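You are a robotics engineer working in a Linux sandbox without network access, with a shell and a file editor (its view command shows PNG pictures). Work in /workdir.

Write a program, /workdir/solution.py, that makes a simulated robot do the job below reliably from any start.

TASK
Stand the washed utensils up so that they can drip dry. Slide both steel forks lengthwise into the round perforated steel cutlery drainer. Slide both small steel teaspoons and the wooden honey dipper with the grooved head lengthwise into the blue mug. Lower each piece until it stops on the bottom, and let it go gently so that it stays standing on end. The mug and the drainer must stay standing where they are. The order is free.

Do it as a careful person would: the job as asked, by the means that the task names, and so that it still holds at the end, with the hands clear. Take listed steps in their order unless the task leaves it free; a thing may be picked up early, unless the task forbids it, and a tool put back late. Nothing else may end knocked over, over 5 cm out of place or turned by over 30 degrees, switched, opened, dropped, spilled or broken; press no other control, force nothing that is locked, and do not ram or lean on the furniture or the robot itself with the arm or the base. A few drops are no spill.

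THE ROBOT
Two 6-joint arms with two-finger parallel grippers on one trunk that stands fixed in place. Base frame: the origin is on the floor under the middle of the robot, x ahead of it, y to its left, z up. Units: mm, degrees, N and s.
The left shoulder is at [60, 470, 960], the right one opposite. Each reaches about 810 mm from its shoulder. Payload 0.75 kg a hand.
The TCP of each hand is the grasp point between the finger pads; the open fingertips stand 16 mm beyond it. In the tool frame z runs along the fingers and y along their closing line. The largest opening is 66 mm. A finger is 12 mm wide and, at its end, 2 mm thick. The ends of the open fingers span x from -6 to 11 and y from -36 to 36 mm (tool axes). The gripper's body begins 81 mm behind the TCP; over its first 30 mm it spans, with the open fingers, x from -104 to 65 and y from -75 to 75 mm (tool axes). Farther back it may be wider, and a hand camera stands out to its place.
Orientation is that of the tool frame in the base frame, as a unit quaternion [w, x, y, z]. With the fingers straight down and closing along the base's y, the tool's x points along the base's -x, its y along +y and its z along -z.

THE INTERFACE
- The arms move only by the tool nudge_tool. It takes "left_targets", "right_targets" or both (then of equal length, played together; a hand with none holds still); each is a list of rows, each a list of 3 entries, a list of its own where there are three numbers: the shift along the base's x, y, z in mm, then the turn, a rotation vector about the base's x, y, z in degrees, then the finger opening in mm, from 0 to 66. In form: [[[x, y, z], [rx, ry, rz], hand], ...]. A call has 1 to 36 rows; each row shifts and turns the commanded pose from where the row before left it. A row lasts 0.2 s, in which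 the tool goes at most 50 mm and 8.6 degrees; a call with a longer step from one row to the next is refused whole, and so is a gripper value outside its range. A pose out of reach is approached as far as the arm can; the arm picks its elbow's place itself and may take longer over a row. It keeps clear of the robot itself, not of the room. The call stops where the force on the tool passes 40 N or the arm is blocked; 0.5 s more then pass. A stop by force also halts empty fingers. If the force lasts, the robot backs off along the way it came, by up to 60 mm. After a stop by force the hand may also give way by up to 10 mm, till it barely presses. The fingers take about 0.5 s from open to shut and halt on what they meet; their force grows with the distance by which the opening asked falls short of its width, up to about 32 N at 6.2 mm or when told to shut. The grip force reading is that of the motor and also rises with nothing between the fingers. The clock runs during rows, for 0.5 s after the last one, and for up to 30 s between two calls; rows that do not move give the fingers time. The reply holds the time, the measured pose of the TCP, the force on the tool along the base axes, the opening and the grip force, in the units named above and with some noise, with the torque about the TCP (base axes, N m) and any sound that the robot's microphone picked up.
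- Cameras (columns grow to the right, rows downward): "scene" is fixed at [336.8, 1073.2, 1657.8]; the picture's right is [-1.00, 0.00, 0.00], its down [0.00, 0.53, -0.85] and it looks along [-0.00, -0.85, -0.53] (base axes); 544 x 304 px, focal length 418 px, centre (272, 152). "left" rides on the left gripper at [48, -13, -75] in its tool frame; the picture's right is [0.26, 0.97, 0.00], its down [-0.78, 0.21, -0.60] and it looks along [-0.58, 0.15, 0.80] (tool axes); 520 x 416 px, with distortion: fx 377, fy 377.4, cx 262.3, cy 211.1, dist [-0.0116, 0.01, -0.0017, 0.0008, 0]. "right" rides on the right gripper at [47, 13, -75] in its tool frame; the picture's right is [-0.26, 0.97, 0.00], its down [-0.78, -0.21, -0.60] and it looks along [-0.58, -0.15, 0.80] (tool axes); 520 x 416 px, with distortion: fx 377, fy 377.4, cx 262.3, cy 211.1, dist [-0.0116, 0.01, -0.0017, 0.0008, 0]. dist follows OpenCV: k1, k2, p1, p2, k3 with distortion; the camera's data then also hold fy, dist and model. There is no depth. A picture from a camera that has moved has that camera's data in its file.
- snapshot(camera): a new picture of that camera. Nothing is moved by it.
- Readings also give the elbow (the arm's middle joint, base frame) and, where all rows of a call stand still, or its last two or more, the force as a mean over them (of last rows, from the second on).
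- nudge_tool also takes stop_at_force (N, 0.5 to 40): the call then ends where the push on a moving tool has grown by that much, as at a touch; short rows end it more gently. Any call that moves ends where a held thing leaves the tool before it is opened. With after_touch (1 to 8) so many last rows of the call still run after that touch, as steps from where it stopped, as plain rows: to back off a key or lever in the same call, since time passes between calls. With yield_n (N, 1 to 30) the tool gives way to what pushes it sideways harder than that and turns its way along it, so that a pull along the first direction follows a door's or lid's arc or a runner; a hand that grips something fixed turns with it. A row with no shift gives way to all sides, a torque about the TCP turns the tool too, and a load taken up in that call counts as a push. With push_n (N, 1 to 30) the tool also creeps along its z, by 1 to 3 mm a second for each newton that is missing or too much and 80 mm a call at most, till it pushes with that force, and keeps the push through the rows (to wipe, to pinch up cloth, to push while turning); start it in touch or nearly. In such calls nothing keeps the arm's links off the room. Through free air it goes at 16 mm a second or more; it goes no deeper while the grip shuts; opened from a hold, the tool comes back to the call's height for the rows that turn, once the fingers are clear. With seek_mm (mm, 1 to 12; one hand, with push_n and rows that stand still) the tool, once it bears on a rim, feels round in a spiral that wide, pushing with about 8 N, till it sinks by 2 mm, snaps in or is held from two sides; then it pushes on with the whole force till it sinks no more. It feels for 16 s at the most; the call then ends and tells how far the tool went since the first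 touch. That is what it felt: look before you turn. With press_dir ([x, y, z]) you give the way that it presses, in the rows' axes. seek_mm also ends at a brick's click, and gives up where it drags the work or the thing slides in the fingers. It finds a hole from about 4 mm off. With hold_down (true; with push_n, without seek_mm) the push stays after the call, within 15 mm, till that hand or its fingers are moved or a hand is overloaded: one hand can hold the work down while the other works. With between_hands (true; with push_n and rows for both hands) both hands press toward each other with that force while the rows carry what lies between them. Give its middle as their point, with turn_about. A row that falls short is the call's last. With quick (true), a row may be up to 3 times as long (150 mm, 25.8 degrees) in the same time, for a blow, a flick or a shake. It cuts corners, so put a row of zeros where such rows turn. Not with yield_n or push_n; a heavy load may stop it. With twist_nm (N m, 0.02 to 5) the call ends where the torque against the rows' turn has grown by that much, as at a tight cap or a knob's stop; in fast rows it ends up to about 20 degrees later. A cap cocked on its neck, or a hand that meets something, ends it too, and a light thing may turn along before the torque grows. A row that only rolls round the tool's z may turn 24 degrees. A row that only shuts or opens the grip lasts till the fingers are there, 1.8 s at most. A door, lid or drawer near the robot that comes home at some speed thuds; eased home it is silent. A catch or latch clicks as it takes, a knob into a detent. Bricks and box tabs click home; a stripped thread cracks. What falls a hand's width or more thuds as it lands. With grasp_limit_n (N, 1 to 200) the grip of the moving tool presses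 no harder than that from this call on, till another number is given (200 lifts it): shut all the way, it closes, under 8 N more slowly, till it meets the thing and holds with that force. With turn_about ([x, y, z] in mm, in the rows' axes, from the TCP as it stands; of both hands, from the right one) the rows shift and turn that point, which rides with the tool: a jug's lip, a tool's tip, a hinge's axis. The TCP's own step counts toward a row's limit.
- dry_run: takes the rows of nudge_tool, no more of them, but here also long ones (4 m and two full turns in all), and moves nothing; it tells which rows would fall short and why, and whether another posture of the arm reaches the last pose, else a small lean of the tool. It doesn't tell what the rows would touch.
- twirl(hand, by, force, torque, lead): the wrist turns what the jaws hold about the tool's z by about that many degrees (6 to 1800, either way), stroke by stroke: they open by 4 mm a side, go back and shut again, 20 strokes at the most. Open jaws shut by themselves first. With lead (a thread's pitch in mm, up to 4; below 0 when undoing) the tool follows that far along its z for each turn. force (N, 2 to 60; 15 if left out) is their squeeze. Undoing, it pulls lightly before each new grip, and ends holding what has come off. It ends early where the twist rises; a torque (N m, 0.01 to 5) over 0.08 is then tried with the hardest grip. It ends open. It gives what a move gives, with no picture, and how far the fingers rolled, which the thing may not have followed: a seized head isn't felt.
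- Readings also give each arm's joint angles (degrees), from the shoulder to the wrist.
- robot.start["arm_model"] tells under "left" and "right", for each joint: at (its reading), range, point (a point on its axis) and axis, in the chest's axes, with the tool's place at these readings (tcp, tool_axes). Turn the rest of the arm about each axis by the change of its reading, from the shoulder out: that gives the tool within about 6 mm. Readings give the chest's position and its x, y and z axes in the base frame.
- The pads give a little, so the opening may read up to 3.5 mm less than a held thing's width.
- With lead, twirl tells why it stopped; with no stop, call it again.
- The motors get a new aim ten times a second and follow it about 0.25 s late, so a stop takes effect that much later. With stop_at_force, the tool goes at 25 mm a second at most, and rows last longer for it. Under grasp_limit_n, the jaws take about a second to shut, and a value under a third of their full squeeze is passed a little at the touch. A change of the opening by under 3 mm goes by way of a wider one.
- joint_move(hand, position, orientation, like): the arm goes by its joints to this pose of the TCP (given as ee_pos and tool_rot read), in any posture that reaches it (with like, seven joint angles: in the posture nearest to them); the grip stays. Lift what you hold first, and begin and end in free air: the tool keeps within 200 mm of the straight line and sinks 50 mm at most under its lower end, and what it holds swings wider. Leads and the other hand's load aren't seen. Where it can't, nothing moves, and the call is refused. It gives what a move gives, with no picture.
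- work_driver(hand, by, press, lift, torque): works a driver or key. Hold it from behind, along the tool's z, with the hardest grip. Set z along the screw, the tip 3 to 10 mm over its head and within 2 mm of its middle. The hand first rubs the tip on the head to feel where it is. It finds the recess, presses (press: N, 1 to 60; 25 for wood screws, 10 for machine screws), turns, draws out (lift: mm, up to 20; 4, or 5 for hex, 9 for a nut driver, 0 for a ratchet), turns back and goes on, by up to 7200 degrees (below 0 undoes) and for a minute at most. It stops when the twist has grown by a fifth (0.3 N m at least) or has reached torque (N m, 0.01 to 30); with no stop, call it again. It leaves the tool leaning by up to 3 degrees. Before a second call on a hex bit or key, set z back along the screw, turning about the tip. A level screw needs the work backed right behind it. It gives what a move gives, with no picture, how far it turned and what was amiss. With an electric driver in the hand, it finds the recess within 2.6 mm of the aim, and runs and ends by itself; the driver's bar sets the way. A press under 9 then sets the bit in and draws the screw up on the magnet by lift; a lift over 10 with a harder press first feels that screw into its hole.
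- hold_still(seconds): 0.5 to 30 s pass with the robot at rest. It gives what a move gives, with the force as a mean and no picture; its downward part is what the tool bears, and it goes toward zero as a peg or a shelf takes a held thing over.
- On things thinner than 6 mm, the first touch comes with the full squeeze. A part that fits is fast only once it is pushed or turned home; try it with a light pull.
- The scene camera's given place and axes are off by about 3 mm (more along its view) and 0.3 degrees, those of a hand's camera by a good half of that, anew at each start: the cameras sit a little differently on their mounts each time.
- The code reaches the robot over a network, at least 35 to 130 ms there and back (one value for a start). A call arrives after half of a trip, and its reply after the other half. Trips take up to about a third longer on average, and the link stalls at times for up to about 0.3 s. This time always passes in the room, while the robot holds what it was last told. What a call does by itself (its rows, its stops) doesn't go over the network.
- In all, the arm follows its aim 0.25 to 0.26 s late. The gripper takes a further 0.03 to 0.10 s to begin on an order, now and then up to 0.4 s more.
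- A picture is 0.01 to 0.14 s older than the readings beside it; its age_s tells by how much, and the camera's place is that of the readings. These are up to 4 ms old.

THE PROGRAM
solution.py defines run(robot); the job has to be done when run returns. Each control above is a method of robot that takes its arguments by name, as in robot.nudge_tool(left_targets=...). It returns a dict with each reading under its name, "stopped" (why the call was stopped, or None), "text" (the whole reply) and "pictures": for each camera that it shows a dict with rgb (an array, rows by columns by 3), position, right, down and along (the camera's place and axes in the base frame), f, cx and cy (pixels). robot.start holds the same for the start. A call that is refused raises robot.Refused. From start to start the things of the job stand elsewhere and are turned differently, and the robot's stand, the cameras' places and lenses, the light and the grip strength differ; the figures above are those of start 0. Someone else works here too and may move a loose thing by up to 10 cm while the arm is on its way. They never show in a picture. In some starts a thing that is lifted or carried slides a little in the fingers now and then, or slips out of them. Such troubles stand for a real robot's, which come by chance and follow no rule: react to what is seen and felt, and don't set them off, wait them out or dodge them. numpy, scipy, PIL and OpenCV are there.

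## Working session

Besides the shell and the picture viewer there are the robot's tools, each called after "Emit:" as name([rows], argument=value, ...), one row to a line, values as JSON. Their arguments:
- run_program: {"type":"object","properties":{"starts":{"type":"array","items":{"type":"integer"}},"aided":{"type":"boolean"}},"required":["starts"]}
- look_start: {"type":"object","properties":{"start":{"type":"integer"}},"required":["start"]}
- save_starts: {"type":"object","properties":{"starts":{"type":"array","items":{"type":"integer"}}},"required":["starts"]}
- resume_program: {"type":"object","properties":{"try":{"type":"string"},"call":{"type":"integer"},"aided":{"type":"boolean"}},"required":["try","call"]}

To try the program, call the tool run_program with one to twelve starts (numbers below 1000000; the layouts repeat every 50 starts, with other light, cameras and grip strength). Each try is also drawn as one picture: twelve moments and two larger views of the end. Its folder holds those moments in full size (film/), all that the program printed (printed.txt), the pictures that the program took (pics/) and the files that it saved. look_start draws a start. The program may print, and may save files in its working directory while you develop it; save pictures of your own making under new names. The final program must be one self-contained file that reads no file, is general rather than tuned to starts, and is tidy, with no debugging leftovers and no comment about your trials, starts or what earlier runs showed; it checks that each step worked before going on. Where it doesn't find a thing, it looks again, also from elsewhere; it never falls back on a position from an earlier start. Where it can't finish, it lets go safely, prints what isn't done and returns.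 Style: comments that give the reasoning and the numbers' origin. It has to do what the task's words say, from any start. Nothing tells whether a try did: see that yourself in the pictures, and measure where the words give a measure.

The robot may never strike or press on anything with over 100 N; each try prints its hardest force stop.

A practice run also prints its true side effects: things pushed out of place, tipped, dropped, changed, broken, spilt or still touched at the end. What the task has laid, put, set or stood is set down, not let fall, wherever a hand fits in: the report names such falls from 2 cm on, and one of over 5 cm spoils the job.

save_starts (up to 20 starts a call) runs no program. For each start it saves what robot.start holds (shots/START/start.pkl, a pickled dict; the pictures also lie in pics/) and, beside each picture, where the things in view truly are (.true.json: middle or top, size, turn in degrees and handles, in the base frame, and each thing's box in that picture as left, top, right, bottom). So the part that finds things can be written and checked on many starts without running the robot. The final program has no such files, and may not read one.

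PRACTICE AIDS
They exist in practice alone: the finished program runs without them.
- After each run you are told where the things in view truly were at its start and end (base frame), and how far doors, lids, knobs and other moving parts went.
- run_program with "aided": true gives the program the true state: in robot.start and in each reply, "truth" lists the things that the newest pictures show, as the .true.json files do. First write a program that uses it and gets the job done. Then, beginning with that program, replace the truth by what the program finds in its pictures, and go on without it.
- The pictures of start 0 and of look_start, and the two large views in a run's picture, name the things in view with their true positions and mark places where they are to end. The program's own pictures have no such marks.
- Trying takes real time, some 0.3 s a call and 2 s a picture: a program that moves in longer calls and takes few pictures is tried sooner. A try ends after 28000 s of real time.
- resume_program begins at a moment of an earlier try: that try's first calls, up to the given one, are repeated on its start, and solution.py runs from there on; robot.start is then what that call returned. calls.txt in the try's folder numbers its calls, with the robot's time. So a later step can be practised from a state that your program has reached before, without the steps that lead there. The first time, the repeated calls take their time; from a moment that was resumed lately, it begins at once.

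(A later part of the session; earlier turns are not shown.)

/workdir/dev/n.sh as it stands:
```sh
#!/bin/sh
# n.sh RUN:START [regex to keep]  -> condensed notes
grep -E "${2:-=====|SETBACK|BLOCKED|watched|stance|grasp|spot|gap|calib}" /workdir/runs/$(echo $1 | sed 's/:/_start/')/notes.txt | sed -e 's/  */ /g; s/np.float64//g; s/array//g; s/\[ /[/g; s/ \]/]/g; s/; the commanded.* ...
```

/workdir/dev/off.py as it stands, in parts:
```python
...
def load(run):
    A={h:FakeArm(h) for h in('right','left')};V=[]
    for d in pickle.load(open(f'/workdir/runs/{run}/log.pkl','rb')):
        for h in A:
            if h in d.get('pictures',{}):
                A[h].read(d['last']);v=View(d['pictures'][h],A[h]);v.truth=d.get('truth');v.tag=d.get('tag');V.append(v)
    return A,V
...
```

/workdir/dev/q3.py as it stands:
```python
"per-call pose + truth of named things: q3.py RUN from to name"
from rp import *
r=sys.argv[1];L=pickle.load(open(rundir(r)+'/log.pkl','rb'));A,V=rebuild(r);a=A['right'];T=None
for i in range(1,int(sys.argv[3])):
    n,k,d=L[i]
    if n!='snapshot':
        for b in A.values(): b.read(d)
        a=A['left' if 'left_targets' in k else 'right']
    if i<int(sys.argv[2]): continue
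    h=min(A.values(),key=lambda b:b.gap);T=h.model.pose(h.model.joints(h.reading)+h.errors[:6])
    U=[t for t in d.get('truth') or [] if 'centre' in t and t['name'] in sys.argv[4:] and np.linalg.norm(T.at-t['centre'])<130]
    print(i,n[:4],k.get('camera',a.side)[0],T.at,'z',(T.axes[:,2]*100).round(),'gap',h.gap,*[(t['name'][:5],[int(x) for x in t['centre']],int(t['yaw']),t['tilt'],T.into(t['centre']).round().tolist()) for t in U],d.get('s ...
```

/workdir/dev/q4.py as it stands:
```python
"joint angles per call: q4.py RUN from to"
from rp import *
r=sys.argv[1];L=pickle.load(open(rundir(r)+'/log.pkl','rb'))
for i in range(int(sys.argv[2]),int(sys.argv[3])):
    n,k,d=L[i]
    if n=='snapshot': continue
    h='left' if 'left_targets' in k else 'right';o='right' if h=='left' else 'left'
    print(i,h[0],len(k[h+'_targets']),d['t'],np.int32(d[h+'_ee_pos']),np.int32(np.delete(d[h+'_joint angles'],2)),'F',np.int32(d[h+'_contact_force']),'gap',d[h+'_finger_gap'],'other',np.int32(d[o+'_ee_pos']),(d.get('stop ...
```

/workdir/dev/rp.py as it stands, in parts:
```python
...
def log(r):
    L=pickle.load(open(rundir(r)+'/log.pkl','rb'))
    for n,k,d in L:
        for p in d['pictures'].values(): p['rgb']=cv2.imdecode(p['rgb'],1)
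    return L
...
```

```bash
cd /workdir/dev; cat ../runs/025_start9/printed.txt | cut -c1-220; ./n.sh 025:9 . 230; python3 ev.py 025_start9
```

```text
Setback: the right arm was stopped: stopped in row 2 (right hand): the force on the tool passed its limit at 46 N (the readings are from after the stop); the commanded pose is now the measured one.
Setback: the right arm has no clear way to go.
Setback: the right arm has no clear way to go.
Traceback (most recent call last):
  File "solution.py", line 1681, in work
    self.take(arm, piece, vessel)
    ~~~~~~~~~^^^^^^^^^^^^^^^^^^^^
  File "solution.py", line 1520, in take
    piece = self.lay(arm, spot)
  File "solution.py", line 1501, in lay
    arm.sink(pose, 10)
    ~~~~~~~~^^^^^^^^^^
  File "solution.py", line 980, in sink
    self.move(self.aim.shifted(-2.5 * UP), onward=True)
    ~~~~~~~~~^^^^^^^^^^^^^^^^^^^^^^^^^^^^^^^^^^^^^^^^^^
  File "solution.py", line 965, in move
    self.follow(self.line(self.aim if onward else self.tool, goal, step), onward)
    ~~~~~~~~~~~^^^^^^^^^^^^^^^^^^^^^^^^^^^^^^^^^^^^^^^^^^^^^^^^^^^^^^^^^^^^^^^^^^
  File "solution.py", line 945, in follow
    self.send(rows + self.still(1))
    ~~~~~~~~~^^^^^^^^^^^^^^^^^^^^^^
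  File "solution.py", line 960, in send
    raise Setback(f"the {self.side} arm was stopped: {reply['stopped']}")
<run_path>.Setback: the right arm was stopped: stopped in row 2 (right hand): the force on the tool passed its limit at 46 N (the readings are from after the stop); the commanded pose is now the measured one

During handling of the above exception, another exception occurred:

Traceback (most recent call last):
  File "solution.py", line 1705, in run
    job.work()
    ~~~~~~~~^^
  File "solution.py", line 1687, in work
    persist(self.recover, arm, vessel)
    ~~~~~~~^^^^^^^^^^^^^^^^^^^^^^^^^^^
  File "solution.py", line 1699, in persist
    return step(*arguments)
  File "solution.py", line 1596, in recover
    self.travel(arm, arm.trail[-1].shifted(10 * UP))
    ~~~~~~~~~~~^^^^^^^^^^^^^^^^^^^^^^^^^^^^^^^^^^^^^
  File "solution.py", line 1344, in travel
    arm.follow(self.room.route(arm, goal))
    ~~~~~~~~~~^^^^^^^^^^^^^^^^^^^^^^^^^^^^
  File "solution.py", line 931, in follow
    raise Setback(f"the {self.side} arm has no clear way to go")
<run_path>.Setback: the right arm has no clear way to go
Giving up: the right arm has no clear way to go.
Not done: a fork is not standing in the drainer.
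Not done: a fork is not standing in the drainer.
Not done: a teaspoon is not standing in the mug.
Not done: a teaspoon is not standing in the mug.
Not done: a honey dipper is not standing in the mug.
[39] calibration 3118 [0.8 0.8 -0.7 -2.2 0.3 -2.5 1. -0.6 2.4 -0.2 0.2 0.1] [-0.9 -0.1 -0.1 2.6 -0.2 2.9 -0.4 -0.1 0.9 -0.2 0. -0.1]
[39] fits [563.5 -230.5 1033.4] 0.48 [729.2 -296.4 1034.7] 0.12 [556.7 1.2 1047.4] 0.11
[39] fits [307.5 -164.9 995.6] 0.50 [512.1 -101.8 993.4] 0.10 [171.2 -264.7 998.] 0.10
[39] rack 240.44 11.03 [441. -36. 906.]
[39] found [('honey dipper', (0.52), ([420. , -279.4, 909.5])), ('teaspoon', (0.51), ([359.4, 181.8, 902.])), ('teaspoon', (0.44), ([289.4, 188.4, 909.])), ('fork', (0.38), ([296.8, -332.6, 905.5])), ('fork', (0.35), ([356.7, -331
[39] ===== fork right [296.8 -332.6 905.5] 0.38
[41] looked right [-31.2 -16.4 237.2] 0.19
[43] looked right [1.9 -69.1 234.6] 0.12
[45] looked right [-126.3 22.7 215.8] 0.32
[45] fits [562.8 -230.2 1028.9] 0.61 [561.1 -231.2 1033.8] 0.44 [566.2 -228.2 1024.8] 0.37
[45] inspected drainer [562.8 -230.2 1028.9] None []
[45] grasp fork none
[45] grasp fork 98 0 0 60.07 0.0
[47] refit 0.24 [0. -0.4 0.]
[49] refit 0.27 [0. 0.9 0.]
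[56] sink [11.8 8.9 5.8 3.6 1.5 1.4 1.5] [1.6 0.1 1.5] 4.65
[60] gap 6.2 6.15
[60] spot [-3.7 -44.8 0.] 0.0 1.28
[71] SETBACK the right arm was stopped: stopped in row 2 (right hand): the force on the tool passed its limit at 46 N (the readings are from after the stop) 6.2
[145] sink [174.2 172.2 171.4 168.3 164.7 163.2 160.5 158.6 155.5 154.5 152.3 148.9 146.2 143.8 142.2 138.7 137.1 134.6 132.2 129.6 125. 121.8 119.2 116. 114. 111.4 108.3 106. 103.3 100.8 98.6 96.7 93.4
 91.2 88.4 86.2 84.1 81.1 78.2 76.2 73.6 71.4 69. 65.9 63.7 61.6 58.4 55.6 53.8 50.9 48.8 46.6 43.8 41.4 38.7 36.2 33. 30.9 29. 25.9 23.8 20.7 17.7 15.8 12.4 10.3
 7.2 5.4 3.6 0.8 0. -0.2] [0.9 0.4 -0.2] 3.15
025_start9
   61 107.2 MOVED fork 32 [ 295. -330.  943.] -90.0 0 hands [6, 722]
   62 109.0 MOVED fork 42 [ 292. -372.  943.] -90.0 4 hands [7, 762]
   63 110.6 MOVED fork 24 [ 292. -373.  919.] -90.0 3 hands [7, 771]
   65 112.7 MOVED fork 5 [ 291. -373.  914.] -90.0 1 hands [7, 772]
   71 118.8 stopped in row 2 (right hand): the force on the tool passed its limit at 46 N (the readings are from after the stop); the commande
   129 183.3 MOVED fork 5 [ 297. -369.  948.] -90.0 2 hands [6, 758]
   131 185.3 MOVED fork 4 [ 296. -370.  943.] -90.0 2 hands [5, 760]
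   133 187.4 MOVED fork 6 [ 296. -370.  937.] -90.0 2 hands [6, 762]
   135 189.5 MOVED fork 5 [ 296. -370.  932.] -90.0 2 hands [6, 764]
   137 191.6 MOVED fork 5 [ 296. -370.  927.] -90.0 2 hands [6, 765]
   139 193.7 MOVED fork 5 [ 297. -370.  922.] -90.0 2 hands [6, 767]
   141 195.7 MOVED fork 5 [ 296. -370.  917.] -90.0 2 hands [6, 769]
   143 197.8 MOVED fork 4 [ 297. -370.  913.] -90.0 2 hands [5, 770]
```

```bash
cd /workdir/dev; python3 q4.py 025:9 60 74; python3 q3.py 025:9 60 74 fork | cut -c1-250
```

```text
60 r 3 105.4 [ 293 -331  916] [ 29  -9 129   2  59 122] F [2 0 3] gap 6.2 other [ 301  353 1176]  
61 r 5 107.2 [ 293 -331  948] [ 29 -12 125   2  66 122] F [  1   0 -11] gap 6.2 other [ 301  353 1176]  
62 r 6 109.0 [ 290 -375  948] [ 20 -17 129   2  66 113] F [10  5 -1] gap 6.2 other [ 301  353 1176]  
63 r 5 110.6 [ 290 -376  925] [ 20 -14 132   2  62 114] F [0 0 7] gap 6.2 other [ 301  353 1176]  
64 r 2 111.6 [ 289 -376  922] [ 20 -14 132   2  61 114] F [2 0 6] gap 6.2 other [ 301  353 1176]  
65 r 2 112.7 [ 289 -376  920] [ 20 -14 133   2  61 114] F [2 0 8] gap 6.2 other [ 301  353 1176]  
66 r 2 113.7 [ 288 -376  918] [ 20 -13 133   2  60 114] F [2 0 8] gap 6.2 other [ 301  353 1176]  
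67 r 2 114.7 [ 289 -376  917] [ 20 -13 133   2  60 114] F [ 2  0 15] gap 6.2 other [ 301  353 1176]  
68 r 2 115.8 [ 290 -375  917] [ 20 -13 133   2  59 114] F [ 0 -1 21] gap 6.2 other [ 301  353 1176]  
69 r 2 116.8 [ 290 -375  915] [ 20 -13 133   2  59 113] F [-4 -2 22] gap 6.2 other [ 301  353 1176]  
70 r 2 117.8 [ 290 -375  915] [ 20 -13 133   2  59 114] F [ 0 -1 37] gap 6.2 other [ 301  353 1176]  
71 r 2 118.8 [ 290 -375  915] [ 20 -13 133   2  59 114] F [ 0 -1  2] gap 6.2 other [ 301  353 1176] stopped in row 2 (right hand): the force on the tool passed  
72 r 19 123.3 [ 293 -373 1089] [ 20 -21 105   2  93 113] F [ -9  -3 -11] gap 6.2 other [ 301  353 1176]  
73 r 2 124.8 [ 293 -373 1089] [ 20 -21 105   2  93 113] F [-8 -4 -9] gap 6.2 other [ 301  353 1176]  
60 nudg r [ 297.1 -332.9  915.5] z [  -0.   -0. -100.] gap 6.2 ('fork', [295, -330, 911], -90, 0, [3.0, -2.0, 5.0]) ('fork', [355, -330, 911], -90, 0, [3.0, 58.0, 4.0]) 
61 nudg r [ 297.5 -332.7  947.7] z [  -0.    0. -100.] gap 6.2 ('fork', [295, -330, 943], -90, 0, [3.0, -3.0, 5.0]) ('fork', [355, -330, 911], -90, 0, [3.0, 58.0, 37.0]) 
62 nudg r [ 294.  -377.9  948.2] z [   1.    0. -100.] gap 6.2 ('fork', [292, -372, 943], -90, 4, [6.0, -2.0, 5.0]) ('fork', [355, -330, 911], -90, 0, [48.0, 61.0, 38.0]) 
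63 nudg r [ 293.8 -378.2  924.6] z [  -1.   -1. -100.] gap 6.2 ('fork', [292, -373, 919], -90, 3, [5.0, -2.0, 6.0]) ('fork', [355, -330, 911], -90, 0, [48.0, 61.0, 13.0]) 
64 nudg r [ 292.7 -378.4  921.9] z [  -1.   -1. -100.] gap 6.2 ('fork', [291, -373, 916], -90, 3, [5.0, -2.0, 6.0]) ('fork', [355, -330, 911], -90, 0, [48.0, 62.0, 10.0]) 
65 nudg r [ 292.6 -378.5  919.6] z [  -1.   -0. -100.] gap 6.2 ('fork', [291, -373, 914], -90, 1, [5.0, -2.0, 6.0]) ('fork', [355, -330, 911], -90, 0, [48.0, 62.0, 8.0]) 
66 nudg r [ 292.5 -378.9  918. ] z [  -1.   -0. -100.] gap 6.2 ('fork', [291, -373, 913], -90, 0, [6.0, -1.0, 5.0]) ('fork', [355, -330, 911], -90, 0, [49.0, 63.0, 6.0]) 
67 nudg r [ 293.  -378.3  917.1] z [  -0.   -0. -100.] gap 6.2 ('fork', [291, -373, 912], -90, 1, [5.0, -2.0, 5.0]) ('fork', [355, -330, 911], -90, 0, [48.0, 62.0, 6.0]) 
68 nudg r [ 293.9 -378.   916.6] z [   0.   -0. -100.] gap 6.2 ('fork', [292, -372, 912], -90, 1, [6.0, -2.0, 5.0]) ('fork', [355, -330, 911], -90, 0, [48.0, 61.0, 6.0]) 
69 nudg r [ 294.3 -377.6  915.3] z [   1.    0. -100.] gap 6.2 ('fork', [292, -372, 912], -90, 2, [6.0, -2.0, 3.0]) ('fork', [355, -330, 911], -90, 0, [48.0, 61.0, 5.0]) 
70 nudg r [ 294.5 -377.7  915.3] z [   1.   -0. -100.] gap 6.2 ('fork', [292, -372, 912], -90, 2, [6.0, -2.0, 3.0]) ('fork', [355, -330, 911], -90, 0, [48.0, 61.0, 5.0]) 
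71 nudg r [ 294.3 -377.5  915.5] z [   1.   -0. -100.] gap 6.2 ('fork', [292, -372, 912], -90, 2, [6.0, -2.0, 3.0]) ('fork', [355, -330, 911], -90, 0, [47.0, 61.0, 5.0]) stopped in row 2 (right hand): the force on the tool passed its limit at 46 N (t
72 nudg r [ 297.7 -376.5 1089.2] z [   3.    1. -100.] gap 6.2 ('fork', [295, -370, 1085], -90, 3, [6.0, -3.0, 4.0]) 
73 nudg r [ 298.  -376.4 1089.6] z [   3.    1. -100.] gap 6.2 ('fork', [295, -370, 1086], -90, 3, [6.0, -3.0, 4.0]) 
```

```bash
cd /workdir/dev; ./n.sh 025:43 '=====|SETBACK|BLOCKED|watched|stance|grasp|spot|raising|inspected|rack' 200 | tail -42; python3 ev.py 025_start43 | tail -22
```

```text
[39] rack 239.28 12.06 [491. 67. 906.]
[39] ===== fork right [350.4 -228.4 907.5] 0.47
[43] inspected drainer [616.4 -126.1 1032.8] None []
[43] grasp fork 28 -5 0 17.28 2.56
[59] stance -1 12 120 8 9 [-17.3 10.2 0.] 24.28 504.52 6.6 23.89 11.6
[59] raising -1 240 -40 1 [-0.9 97.6 -8.4] 448.0
[59] stance 1 60 240 -8 9 [4.4 -19.6 0.] 24.28 474.93 6.6 32.87 11.11
[59] raising 1 -80 -40 1 [-0.9 97.6 -8.4] 93.91
[60] stance 1.0 60 240 -8 9 [4.4 -19.6 0.] 24.28 474.93 6.6 32.87 10.48
[72] watched 2 [-0.5 1.4 0.] 0.37 [-5.6 -0. -2.2]
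[72] stance 1.0 72 210 0 9 [4.3 -20.3 0.] 26.35 478.44 6.36 24.17 5.9
[97] inspected drainer [616.4 -126.3 1032.8] None [('fork', 0.2, ([6.3, -40. , -34.6]))]
[97] ===== fork right [403. -201.8 907.9] 0.39
[97] grasp fork 20 0 0 13.69 0.01
[112] stance -1 12 150 -8 9 [-17.5 12.1 0.] 24.22 16.91 17.12 23.98 3.06
[112] raising -1 none
[112] stance 1 48 150 -8 12 [-14.5 1.6 0.] 28.47 8.71 11.46 20.21 3.89
[112] raising 1 0 0 1 [-5.8 97.3 -9.1] 19.03
[113] stance 1.0 48 150 -8 12 [-14.5 1.6 0.] 28.47 8.71 11.46 20.21 3.53
[125] watched 2 [2.5 -2. 0.] 0.33 [-3.7 -0. -1.9]
[125] stance 1.0 48 150 -8 12 [-14.5 1.6 0.] 28.47 8.71 14.25 20.26 2.73
[152] inspected drainer [616.6 -126.3 1032.9] None [('fork', 0.22, ([3.8, -38.9, -35.1])), ('fork', 0.16, ([-41.8, -12.7, -36.7]))]
[152] ===== teaspoon left [331.8 200.1 907.9] 0.5
[159] inspected mug [347.8 -9.5 996.5] 265.0 []
[159] grasp teaspoon 14 0 0 49.78 0.0
[174] stance -1 -36 0 0 12 [9.9 -7.2 0.] 11.36 466.99 13.5 20.4 1.01
[174] raising -1 -200 40 2 [77.9 -139.4 -7.6] 279.13
[174] stance 1 -96 0 0 12 [-1.3 -12.1 0.] 11.36 487.97 13.5 38.09 0.93
[174] raising 1 0 -40 1 [77.9 -139.4 -7.6] 61.45
[175] stance 1.0 -84 0 0 12 [1.3 -12.1 0.] 11.36 484.27 13.5 23.0 0.58
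[187] watched 2 [1.9 -3.9 -0.] 0.29 [1.9 0. -6.]
[187] stance 1.0 -84 0 0 15 [0.8 -7.5 0.] 14.07 484.51 10.78 22.97 0.69
[212] inspected mug [347.4 -9. 995.9] 265.0 [('teaspoon', 0.32, ([-0.4, -27.3, -23.2]))]
[212] ===== teaspoon left [410. 285.5 903.2] 0.44
[212] grasp teaspoon 14 -5 0 13.59 1.58
[227] stance -1 12 30 8 12 [4.6 9.3 0.] 7.46 6.37 10.01 26.7 3.17
[227] raising -1 -240 40 1 [0. 0. 0.] 195.05
[227] stance 1 -96 300 -8 15 [-7.6 0.9 0.] 7.38 5.5 12.61 39.81 3.85
[227] raising 1 0 0 1 [50. 0. 0.] 20.05
[228] stance 1.0 -96 300 -8 15 [-7.6 0.9 0.] 7.38 5.5 12.61 39.81 3.31
[229] SETBACK the left arm was stopped: stopped in row 3 (left hand): the force on the tool passed its limit at 50 N (the readings are from after the stop) 8.2
025_start43
   229 448.8 stopped in row 3 (left hand): the force on the tool passed its limit at 50 N (the readings are from after the stop); the commanded
   230 451.8 stopped in row 12 (left hand): the force on the tool passed its limit at 40 N (the readings are from after the stop); the commande
   231 453.7 stopped in row 7 (left hand): the force on the tool passed its limit at 41 N (the readings are from after the stop); the commanded
   232 455.5 stopped in row 6 (left hand): the force on the tool passed its limit at 40 N (the readings are from after the stop); the commanded
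   307 536.0 MOVED small spoon 38 [444. 300. 902.] 84.0 89 hands [765, 113]
```

```bash
cd /workdir/dev; python3 q4.py 025:43 226 236; python3 q3.py 025:43 226 236 "small spoon" | cut -c1-250; python3 - <<'E'
import pickle,numpy as np
L=pickle.load(open('../runs/025_start43/log.pkl','rb'))
np.set_printoptions(precision=1,suppress=True)
for i in (229,230):
    k=L[i][1]['left_targets'];print(i,len(k))
    for r in k[:14]: print(np.array(r[0]),np.array(r[1]),r[2])
print(L[229][2]['text'][:900])
for t in L[0][2]['truth']: print(t)
E
```

```text
226 l 3 438.2 [407 232 915] [ 32  15  97   4  65 122] F [-9  6 -1] gap 30.0 other [ 291 -398 1175]  
227 l 3 439.7 [407 232 915] [ 32  15  97   4  65 122] F [0 1 4] gap 8.2 other [ 291 -398 1175]  
228 l 15 446.5 [ 452  346 1068] [-10  20 102  84 104  61] F [-34 -12   0] gap 8.2 other [ 291 -398 1175]  
229 l 20 448.8 [ 449  347 1075] [-10  19 101  83 104  67] F [-3  0  1] gap 8.2 other [ 291 -398 1175] stopped in row 3 (left hand): the force on the tool passed i 
230 l 15 451.8 [ 449  348 1152] [-10  13  93  86 105  87] F [1 2 3] gap 8.2 other [ 291 -398 1175] stopped in row 12 (left hand): the force on the tool passed  
231 l 7 453.7 [ 448  350 1162] [-10  13  91  86 106  98] F [0 4 2] gap 8.2 other [ 291 -398 1175] stopped in row 7 (left hand): the force on the tool passed i 
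232 l 6 455.5 [ 450  351 1178] [-10  13  87  86 107 109] F [2 3 5] gap 8.2 other [ 291 -398 1175] stopped in row 6 (left hand): the force on the tool passed i 
233 l 2 456.6 [ 449  351 1172] [-10  13  89  86 107 108] F [-6  0  5] gap 8.2 other [ 291 -398 1175]  
234 l 2 457.6 [ 449  351 1170] [-10  13  89  86 107 106] F [-9  2 10] gap 8.2 other [ 291 -398 1175]  
235 l 2 458.7 [ 450  351 1169] [-10  14  89  86 107 106] F [-10   3  12] gap 8.2 other [ 291 -398 1175]  
226 nudg l [410.  233.  917.7] z [  -0.   -9. -100.] gap 30.0 ('small', [409, 284, 902], 0, 89, [-52.0, 1.0, 11.0]) 
227 nudg l [410.  233.  917.7] z [  -0.   -9. -100.] gap 8.2 ('small', [408, 284, 902], -1, 89, [-52.0, 2.0, 11.0]) 
228 nudg l [ 455.2  349.8 1070.7] z [  -5. -100.    6.] gap 8.2 ('small', [450, 336, 1014], 1, 175, [-58.0, 3.0, 11.0]) 
229 nudg l [ 452.9  351.  1077.9] z [  -6. -100.    4.] gap 8.2 ('small', [444, 339, 1021], 0, 172, [-58.0, 2.0, 10.0]) stopped in row 3 (left hand): the force on the tool passed its limit at 50 N (the readings are from after the stop); the commanded
230 nudg l [ 451.6  351.2 1155.7] z [  -8. -100.    3.] gap 8.2 ('small', [437, 340, 1100], -1, 167, [-58.0, 2.0, 10.0]) stopped in row 12 (left hand): the force on the tool passed its limit at 40 N (the readings are from after the stop); the command
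231 nudg l [ 451.   353.1 1165.7] z [  -9. -100.    2.] gap 8.2 ('small', [429, 343, 1112], -2, 159, [-58.0, 1.0, 11.0]) stopped in row 7 (left hand): the force on the tool passed its limit at 41 N (the readings are from after the stop); the commande
232 nudg l [ 452.3  354.6 1181.9] z [-11. -99.   1.] gap 8.2 ('small', [423, 347, 1131], -2, 151, [-58.0, 1.0, 10.0]) stopped in row 6 (left hand): the force on the tool passed its limit at 40 N (the readings are from after the stop); the commanded p
233 nudg l [ 451.9  354.5 1175.7] z [-10. -99.   1.] gap 8.2 ('small', [424, 346, 1125], -2, 152, [-58.0, -0.0, 11.0]) 
234 nudg l [ 452.   354.3 1173.5] z [-10. -99.   2.] gap 8.2 ('small', [424, 346, 1122], -2, 152, [-58.0, 0.0, 10.0]) 
235 nudg l [ 452.1  354.6 1172.7] z [-11. -99.   1.] gap 8.2 ('small', [424, 346, 1122], -2, 153, [-58.0, 1.0, 11.0]) 
229 20
[-4.1 -0.8 38.7] [ 0.5 -1.5  0.1] 0.0
[-0.4 -0.1 26.6] [0.1 0.  0.1] 0.0
[-0.4 -0.2 26.6] [ 0. -0. -0.] 0.0
[-0.5 -0.3 26.6] [ 0.  -0.  -0.1] 0.0
[-11.4 -29.3  -4.1] [-0.6 -0.3  0.2] 0.0
[-11.4 -27.2  -0.1] [-0.5 -0.6  0. ] 0.0
[-11.4 -27.1  -0.1] [-0.4 -0.4  0. ] 0.0
[-11.4 -27.1  -0. ] [-0.4 -0.3  0. ] 0.0
[-11.4 -27.1  -0. ] [-0.3 -0.2  0. ] 0.0
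[-11.3 -27.1   0. ] [-0.2 -0.1  0. ] 0.0
[-11.3 -27.1   0.1] [-0.1  0.1  0. ] 0.0
[-11.2 -27.1   0.1] [-0.   0.2  0. ] 0.0
[ -3.9 -31.2  -8.8] [ 0.6  1.1 -0. ] 0.0
[-11.6 -27.7  -0.2] [ 0.3  0.3 -0. ] 0.0
230 15
[0. 0. 0.] [0. 0. 0.] 0.0
[-3.4 -0.8 22.9] [ 0.1 -1.5  0.2] 0.0
[-0.2 -0.   9.9] [ 0. -0.  0.] 0.0
[-0.2 -0.   9.9] [ 0. -0.  0.] 0.0
[-0.2 -0.   9.9] [ 0. -0.  0.] 0.0
[-0.2 -0.   9.9] [ 0. -0.  0.] 0.0
[-0.2 -0.   9.9] [ 0. -0.  0.] 0.0
[-0.2 -0.   9.9] [ 0. -0.  0.] 0.0
[-0.2 -0.   9.9] [ 0. -0.  0.] 0.0
[-0.2 -0.   9.9] [ 0. -0.  0.] 0.0
[-0.2 -0.   9.9] [ 0. -0.  0.] 0.0
[-0.2 -0.   9.9] [ 0. -0.  0.] 0.0
[-0.2 -0.   9.9] [ 0. -0.  0.] 0.0
[-0.1 -0.   9.9] [ 0. -0.  0.] 0.0
t: 448.8
left_ee_pos: [449.8, 347.9, 1075.3]
left_tool_rot: [0.569, 0.51, -0.469, 0.442]
left_contact_force: [-3.7, 0.7, 1.5]
left_wrist_torque: [-0.24, 0.32, 0.8]
left_finger_gap: 8.2
left_gripper_force: 32.6
left_joint angles: [-10.7, 19.6, 0.0, 101.5, 83.8, 104.4, 67.9]
left_elbow: [214.2, 499.0, 1223.0]
right_ee_pos: [291.1, -398.2, 1175.3]
right_tool_rot: [-0.189, 0.748, 0.605, 0.195]
right_contact_force: [0.7, -0.9, 1.1]
right_wrist_torque: [0.03, 0.2, 0.21]
right_finger_gap: 65.8
right_gripper_force: 0.0
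right_joint angles: [-8.4, -23.8, 0.0, 96.9, 32.9, 105.0, 103.0]
right_elbow: [-6.0, -459.9, 1259.1]
left joints allow a turn about the tool's z of: [240.0, -100.0]
chest position: [0.1, 0.0, 959.9]
chest axes: [[1.0, -0.0001, 0.0002], [0.0001, 1.0, -0.0001], [-0.0002, 0.0001, 1.0]]
stops so far: 1, the hardest at 50 N
stopped in row 3 (left hand): the force on the tool passed its
{'name': 'fork', 'centre': [345.0, -230.0, 911.0], 'size': [195.0, 25.0, 22.0], 'yaw': -90.0, 'tilt': 0, 'foot_top_z': [900.0, 922.0], 'handles': [[345.0, -203.0, 907.0]]}
{'name': 'fork', 'centre': [398.0, -203.0, 911.0], 'size': [195.0, 25.0, 22.0], 'yaw': -87.0, 'tilt': 0, 'foot_top_z': [900.0, 922.0], 'handles': [[397.0, -176.0, 907.0]]}
{'name': 'teaspoon', 'centre': [329.0, 199.0, 907.0], 'size': [140.0, 29.0, 14.0], 'yaw': 83.0, 'tilt': 0, 'foot_top_z': [900.0, 914.0], 'handles': [[327.0, 180.0, 907.0]]}
{'name': 'small spoon', 'centre': [409.0, 284.0, 902.0], 'size': [30.0, 6.0, 140.0], 'yaw': 0.0, 'tilt': 89, 'foot_top_z': [895.0, 908.0]}
{'name': 'honey dipper', 'centre': [469.0, -178.0, 909.0], 'size': [24.0, 24.0, 158.0], 'yaw': 0.0, 'tilt': 86, 'foot_top_z': [890.0, 928.0]}
{'name': 'mug', 'centre': [341.0, -28.0, 947.0], 'size': [116.0, 78.0, 95.0], 'yaw': -95.0, 'tilt': 0, 'foot_top_z': [900.0, 995.0], 'handles': [[337.0, -81.0, 955.0]]}
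{'name': 'black plate', 'centre': [519.0, 71.0, 1168.0], 'size': [224.0, 224.0, 19.0], 'yaw': -80.0, 'tilt': 95, 'foot_top_z': [1054.0, 1282.0]}
{'name': 'drinking glass', 'centre': [555.0, -3.0, 1034.0], 'size': [60.0, 58.0, 85.0], 'yaw': -89.0, 'tilt': 175, 'foot_top_z': [988.0, 1079.0]}
{'name': 'cutlery drainer', 'centre': [610.0, -129.0, 967.0], 'size': [114.0, 114.0, 135.0], 'yaw': -72.0, 'tilt': 0, 'foot_top_z': [900.0, 1035.0]}
{'name': 'dish cloth', 'centre': [617.0, -264.0, 910.0], 'corners': [[717.0, -294.0, 913.0], [709.0, -219.0, 915.0], [516.0, -220.0, 903.0], [524.0, -317.0, 912.0]], 'top_z': 926.0, 'own_corners': [[516.0, -220.0, 903.0], [524.0, -317.0, 912.0], [714.0, -280.0, 919.0], [712.0, -234.0, 903.0]], 'lies_open': 0.39}
{'name': 'drinking glass', 'centre': [591.0, 163.0, 1034.0], 'size': [60.0, 58.0, 85.0], 'yaw': -10.0, 'tilt': 175, 'foot_top_z': [988.0, 1079.0]}
{'name': 'deep bowl', 'centre': [620.0, 88.0, 1158.0], 'size': [140.0, 136.0, 69.0], 'yaw': -77.0, 'tilt': 64, 'foot_top_z': [1082.0, 1235.0]}
{'name': 'drinking glass', 'centre': [623.0, 9.0, 1034.0], 'size': [60.0, 58.0, 85.0], 'yaw': -69.0, 'tilt': 175, 'foot_top_z': [988.0, 1079.0]}
{'name': 'nylon fork', 'centre': [700.0, -114.0, 998.0], 'size': [36.0, 5.0, 194.0], 'yaw': -21.0, 'tilt': 15, 'foot_top_z': [904.0, 1093.0]}
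{'name': 'bamboo dish rack', 'centre': [651.0, 94.0, 1021.0], 'size': [248.0, 347.0, 243.0], 'yaw': -80.0, 'tilt': 0, 'foot_top_z': [900.0, 1142.0]}
{'name': 'flowered plate', 'centre': [667.0, 97.0, 1183.0], 'size': [236.0, 236.0, 19.0], 'yaw': -77.0, 'tilt': 84, 'foot_top_z': [1057.0, 1309.0]}
```

```bash
cd /workdir; ls runs/025_start43 runs/025_start43/film | head -40; cd dev; python3 - <<'E'
import pickle,numpy as np
L=pickle.load(open('../runs/025_start43/log.pkl','rb'))
S={}
for n,k,d in L:
    for t in d.get('truth') or []:
        c=t.get('centre') or t.get('top')
        S.setdefault((t['name'],),t)
for k,t in S.items(): print({a:b for a,b in t.items() if a not in('handles','corners','own_corners')})
E
```

```text
runs/025_start43:
calls.txt
err2.pkl
film
film.png
log.pkl
notes.txt
pics
printed.txt
solution.py

runs/025_start43/film:
00_0s.png
01_27s.png
02_45s.png
03_96s.png
04_131s.png
05_172s.png
06_203s.png
07_258s.png
08_312s.png
09_388s.png
10_456s.png
11_542s.png
{'name': 'fork', 'centre': [345.0, -230.0, 911.0], 'size': [195.0, 25.0, 22.0], 'yaw': -90.0, 'tilt': 0, 'foot_top_z': [900.0, 922.0]}
{'name': 'teaspoon', 'centre': [329.0, 199.0, 907.0], 'size': [140.0, 29.0, 14.0], 'yaw': 83.0, 'tilt': 0, 'foot_top_z': [900.0, 914.0]}
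{'name': 'small spoon', 'centre': [409.0, 284.0, 902.0], 'size': [30.0, 6.0, 140.0], 'yaw': 0.0, 'tilt': 89, 'foot_top_z': [895.0, 908.0]}
{'name': 'honey dipper', 'centre': [469.0, -178.0, 909.0], 'size': [24.0, 24.0, 158.0], 'yaw': 0.0, 'tilt': 86, 'foot_top_z': [890.0, 928.0]}
{'name': 'mug', 'centre': [341.0, -28.0, 947.0], 'size': [116.0, 78.0, 95.0], 'yaw': -95.0, 'tilt': 0, 'foot_top_z': [900.0, 995.0]}
{'name': 'black plate', 'centre': [519.0, 71.0, 1168.0], 'size': [224.0, 224.0, 19.0], 'yaw': -80.0, 'tilt': 95, 'foot_top_z': [1054.0, 1282.0]}
{'name': 'drinking glass', 'centre': [555.0, -3.0, 1034.0], 'size': [60.0, 58.0, 85.0], 'yaw': -89.0, 'tilt': 175, 'foot_top_z': [988.0, 1079.0]}
{'name': 'cutlery drainer', 'centre': [610.0, -129.0, 967.0], 'size': [114.0, 114.0, 135.0], 'yaw': -72.0, 'tilt': 0, 'foot_top_z': [900.0, 1035.0]}
{'name': 'dish cloth', 'centre': [617.0, -264.0, 910.0], 'top_z': 926.0, 'lies_open': 0.39}
{'name': 'deep bowl', 'centre': [620.0, 88.0, 1158.0], 'size': [140.0, 136.0, 69.0], 'yaw': -77.0, 'tilt': 64, 'foot_top_z': [1082.0, 1235.0]}
{'name': 'nylon fork', 'centre': [700.0, -114.0, 998.0], 'size': [36.0, 5.0, 194.0], 'yaw': -21.0, 'tilt': 15, 'foot_top_z': [904.0, 1093.0]}
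{'name': 'bamboo dish rack', 'centre': [651.0, 94.0, 1021.0], 'size': [248.0, 347.0, 243.0], 'yaw': -80.0, 'tilt': 0, 'foot_top_z': [900.0, 1142.0]}
{'name': 'flowered plate', 'centre': [667.0, 97.0, 1183.0], 'size': [236.0, 236.0, 19.0], 'yaw': -77.0, 'tilt': 84, 'foot_top_z': [1057.0, 1309.0]}
{'name': 'utensil pot', 'centre': [709.0, -88.0, 963.0], 'size': [90.0, 88.0, 125.0], 'yaw': -90.0, 'tilt': 0, 'foot_top_z': [900.0, 1025.0]}
{'name': 'deep nylon spoon', 'centre': [737.0, -98.0, 1021.0], 'size': [72.0, 19.0, 255.0], 'yaw': -61.0, 'tilt': 26, 'foot_top_z': [890.0, 1152.0]}
{'name': 'sponge', 'centre': [755.0, -214.0, 962.0], 'top_z': 1008.0}
{'name': 'lid', 'centre': [806.0, -220.0, 1109.0], 'size': [28.0, 28.0, 16.0], 'yaw': -30.0, 'tilt': 0, 'foot_top_z': [1101.0, 1117.0]}
{'name': 'tap spout', 'centre': [699.0, -606.0, 1189.0], 'moves': 'turns', 'axis': [0.0, 0.0, 1.0], 'pivot': [775.0, -694.0, 900.0], 'now': 0.0, 'shut_open': [-15.0, 50.0]}
{'name': 'washing-up liquid bottle', 'centre': [806.0, -220.0, 1015.0], 'size': [48.0, 48.0, 198.0], 'yaw': -30.0, 'tilt': 0, 'foot_top_z': [916.0, 1114.0]}
{'name': 'grey-rimmed plate', 'centre': [695.0, 106.0, 1158.0], 'size': [210.0, 210.0, 19.0], 'yaw': -78.0, 'tilt': 77, 'foot_top_z': [1051.0, 1264.0]}
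{'name': 'wire caddy', 'centre': [784.0, -200.0, 982.0], 'size': [109.0, 109.0, 164.0], 'yaw': -90.0, 'tilt': 0, 'foot_top_z': [900.0, 1064.0]}
{'name': 'dinner plate', 'centre': [765.0, 114.0, 1193.0], 'size': [242.0, 242.0, 19.0], 'yaw': -80.0, 'tilt': 88, 'foot_top_z': [1071.0, 1315.0]}
{'name': 'dark-rimmed plate', 'centre': [790.0, 118.0, 1195.0], 'size': [244.0, 244.0, 19.0], 'yaw': -80.0, 'tilt': 89, 'foot_top_z': [1071.0, 1318.0]}
```

View /workdir/runs/025_start43/film.png

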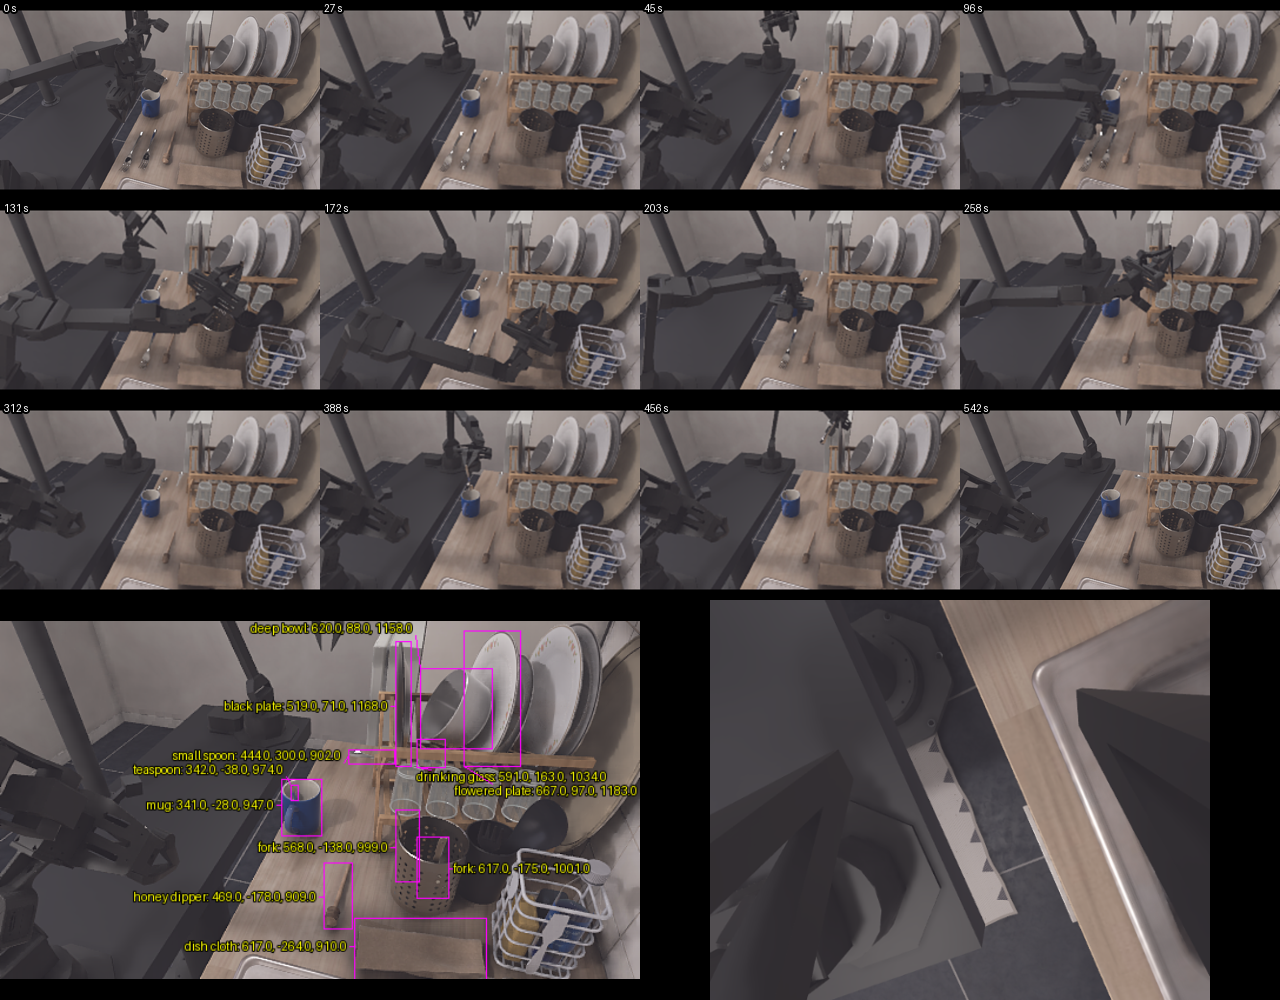

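```bash
cd /workdir; python3 - <<'E'
import cv2,numpy as np,pickle
ims=[]
for s in (43,0,9,49):
    d=pickle.load(open(f'shots/{s}/start.pkl','rb'))
    p=d['pictures']['scene'];print(s,p['position'],p['along'],p['f'])
    ims.append(cv2.resize(p['rgb'][...,::-1],None,fx=1.3,fy=1.3))
cv2.imwrite('v/a.png',np.vstack([np.hstack(ims[:2]),np.hstack(ims[2:])]))
E
cat src/20_views.py | head -110; cat dev/rp.py
```

```text
43 [ 572.6 -662.4 1501.4] [-0.2161  0.761  -0.6117] 353.5
0 [ 336.8 1073.2 1657.8] [-0.0018 -0.8454 -0.5342] 417.6
9 [  87.5 -472.7 1812.5] [ 0.2398  0.4488 -0.8608] 396.9
49 [-118.8 -479.1 1641.8] [ 0.4519  0.5157 -0.7279] 417.6
# ---------------------------------------------------------------- pictures and self-calibration

# Corners of one finger in tool axes, y counted from its pad; traced in the hand pictures.
FINGER = np.array([[7.5, 0, 16], [-5, 0, 16], [7.5, 2, 16], [-5, 2, 16],
                   [29, 1, -50], [-28, 1, -50], [29, 25, -50], [-28, 25, -50]], float)
BLURS = (4.0, 2.0, 0.7)  # px; outlines are fitted from coarse to fine


class View:
    """One hand-camera picture, undistorted, with the arm readings that go with it."""

    def __init__(self, picture, arm):
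        self.arm, self.joints = arm, arm.model.joints(arm.reading)
        given = Pose(picture["position"], np.column_stack(
            [picture["right"], picture["down"], picture["along"]]))
        self.mount = arm.reading.inverse() @ given
        self.focal = np.array([picture["f"], picture.get("fy", picture["f"])])
        self.centre = np.array([picture["cx"], picture["cy"]])
        lens = np.array([[self.focal[0], 0, self.centre[0]],
                         [0, self.focal[1], self.centre[1]], [0, 0, 1]])
        self.rgb = cv2.undistort(np.ascontiguousarray(picture["rgb"], np.uint8), lens,
                                 np.array(picture.get("dist", np.zeros(5)), float))
        self.gap = arm.gap

    def tool(self, errors=None):
        errors = self.arm.errors if errors is None else errors
        return self.arm.model.pose(self.joints + errors[:6])

    def eye(self, errors=None):
        """The camera in the tool frame."""
        errors = self.arm.errors if errors is None else errors
        return self.mount @ Pose(errors[6:9], from_rotvec(errors[9:]))

    def camera(self, errors=None):
        return self.tool(errors) @ self.eye(errors)

    def pixels(self, points, camera=None):
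        seen = (camera or self.camera()).into(points)
        return seen[..., :2] / np.maximum(seen[..., 2:], 1.0) * self.focal + self.centre

    def rays(self, pixels):
        return np.column_stack([(pixels - self.centre) / self.focal, np.ones(len(pixels))])

    @cached_property
    def free(self):
        """0 on the fingers and at the picture's border, else 1."""
        mask = np.zeros(self.rgb.shape[:2], np.uint8)
        mask[1:-1, 1:-1] = 1
        for side in (-1, 1):
            corners = (FINGER + [0, self.gap / 2, 0]) * [1, side, 1]
            cv2.fillConvexPoly(mask, cv2.convexHull(np.int32(self.pixels(corners, self.eye()))), 0)
        return np.float32(cv2.erode(mask, np.ones((9, 9), np.uint8)))

    def sample(self, image, pixels):
        """The image's values at a 2-d array of pixels; 0 outside the picture."""
        return cv2.remap(image, np.float32(pixels), None, cv2.INTER_LINEAR)

    @cached_property
    def logs(self):
        """Log brightness per colour; the 5 keeps the grain of dark places from being blown up."""
        return np.log(cv2.GaussianBlur(np.float32(self.rgb), (0, 0), 0.7) + 5)

    @cached_property
    def warmth(self):
        """log(red / blue): shadows leave it alone, and a colour cast only adds a constant."""
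        return cv2.GaussianBlur(self.logs[..., 0] - self.logs[..., 2], (0, 0), 0.8)

    @cached_property
    def edges(self):
        """Per blur width: edge direction as (cos 2a, sin 2a) times a strength that saturates
        near 1, so faint outlines count like glints and clutter averages out; then `free`."""
        along = cross = power = 0.0
        for channel in (self.logs.mean(axis=2), 3 * self.warmth):
            dx, dy = (cv2.Scharr(channel, -1, *order) / 32 for order in ((1, 0), (0, 1)))
            along, cross = along + dx * dx - dy * dy, cross + 2 * dx * dy
            power = power + dx * dx + dy * dy
        # Slopes under 2.5 % a pixel are the camera's grain or the wood's.
        scale = self.free / (2 * cv2.GaussianBlur(power, (0, 0), 2.0) + 0.025 ** 2)
        return {blur: np.dstack([cv2.GaussianBlur(along * scale, (0, 0), blur),
                                 cv2.GaussianBlur(cross * scale, (0, 0), blur), self.free])
                for blur in BLURS}

    @cached_property
    def features(self):
        """Rays and RootSIFT descriptors; the low threshold picks up the wood's grain."""
        grey = cv2.cvtColor(self.rgb, cv2.COLOR_RGB2GRAY)
        mask = cv2.erode(np.uint8(self.free), np.ones((13, 13), np.uint8))
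        points, marks = cv2.SIFT_create(1200, contrastThreshold=0.012).detectAndCompute(grey, mask)
        if len(points) < 2:
            return np.zeros((0, 3)), np.zeros((0, 128))
        return (self.rays(np.array([point.pt for point in points])),
                np.sqrt(marks / marks.sum(axis=1, keepdims=True)))

    def grain(self, cells):
        """The wood's fine pattern at a grid of points 1 mm apart; 0 where no wood shows."""
        pixels = self.pixels(cells)
        tint = cv2.GaussianBlur(self.sample(self.warmth, pixels), (0, 0), 1.5) - self.arm.wood
        wood = (self.sample(self.free, pixels) > 0.99) & (np.abs(tint) < 0.06)  # half of STEEL
        wood = cv2.erode(np.float32(wood), np.ones((7, 7), np.uint8))
        light = self.sample(self.logs.mean(axis=2), pixels)
        fine, coarse = (cv2.GaussianBlur(light * wood, (0, 0), blur)
                        / (cv2.GaussianBlur(wood, (0, 0), blur) + 1e-6) for blur in (1, 4))
        # The streaks differ by about 2 % in brightness; a shadow's edge is to count no more.
        return np.tanh((fine - coarse) / 0.02) * wood

    def without(self, outline):
        """A copy in which the edges on and within a closed 3-d outline are wiped out."""
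        keep, pixels = np.ones_like(self.free), [np.int32(self.pixels(outline))]
        cv2.fillPoly(keep, pixels, 0)
        cv2.polylines(keep, pixels, True, 0, 8)
"logs of dev builds: L=log('010_start0'); arms,views=rebuild(run) gives {index:View} with the run's calibration"
from off import *
import off,re,os
def rundir(r): return sorted(glob.glob(f'/workdir/runs/{r}'.replace(':','_start')))[-1]
def log(r):
    L=pickle.load(open(rundir(r)+'/log.pkl','rb'))
    for n,k,d in L:
        for p in d['pictures'].values(): p['rgb']=cv2.imdecode(p['rgb'],1)
    return L
def rebuild(r):
    L=log(r);A={h:FakeArm(h) for h in('right','left')};V={}
    for i,(n,k,d) in enumerate(L):
        if n=='snapshot':
            if k['camera'] in A: v=V[i]=View(d['pictures'][k['camera']],A[k['camera']]);v.truth=d.get('truth');v.i=i
        else:
            for a in A.values(): a.read(d)
    S=list(V.values())[:sum(map(len,SURVEY.values()))];f=rundir(r)+'/err2.pkl'
    for h in A: A[h].wood=wood_warmth([v for v in S if v.arm is A[h]])
    if not os.path.exists(f):
        Calibration(list(A.values()),S).solve();pickle.dump({h:A[h].errors for h in A},open(f,'wb'))
    for h,e in pickle.load(open(f,'rb')).items(): A[h].errors=e
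    return A,V
def draw(v,im,P,c=(0,255,0),closed=True): cv2.polylines(im,[np.int32(np.clip(v.pixels(P),-9e3,9e3)*8)],closed,c,1,cv2.LINE_AA,3)
def drawp(v,im,p,c=(0,255,0)): draw(v,im,p.shape.outline(p.pose.at[None],p.pose.axes[None],v.camera().at)[0],c)
def bgr(v): return v.rgb[...,::-1].copy()
if __name__=='__main__':
    L=log(sys.argv[1]);I=[]
    for a in sys.argv[4:]:
        a=[int(x) for x in a.split('-')];I+=[i for i in range(a[0],min(len(L),a[-1]+1)) if L[i][0]=='snapshot']
    sheet([list(L[i][2]['pictures'].values())[0]['rgb'][...,::-1] for i in I],'/workdir/v/a.png',int(sys.argv[2]),float(sys.argv[3]),I)
```

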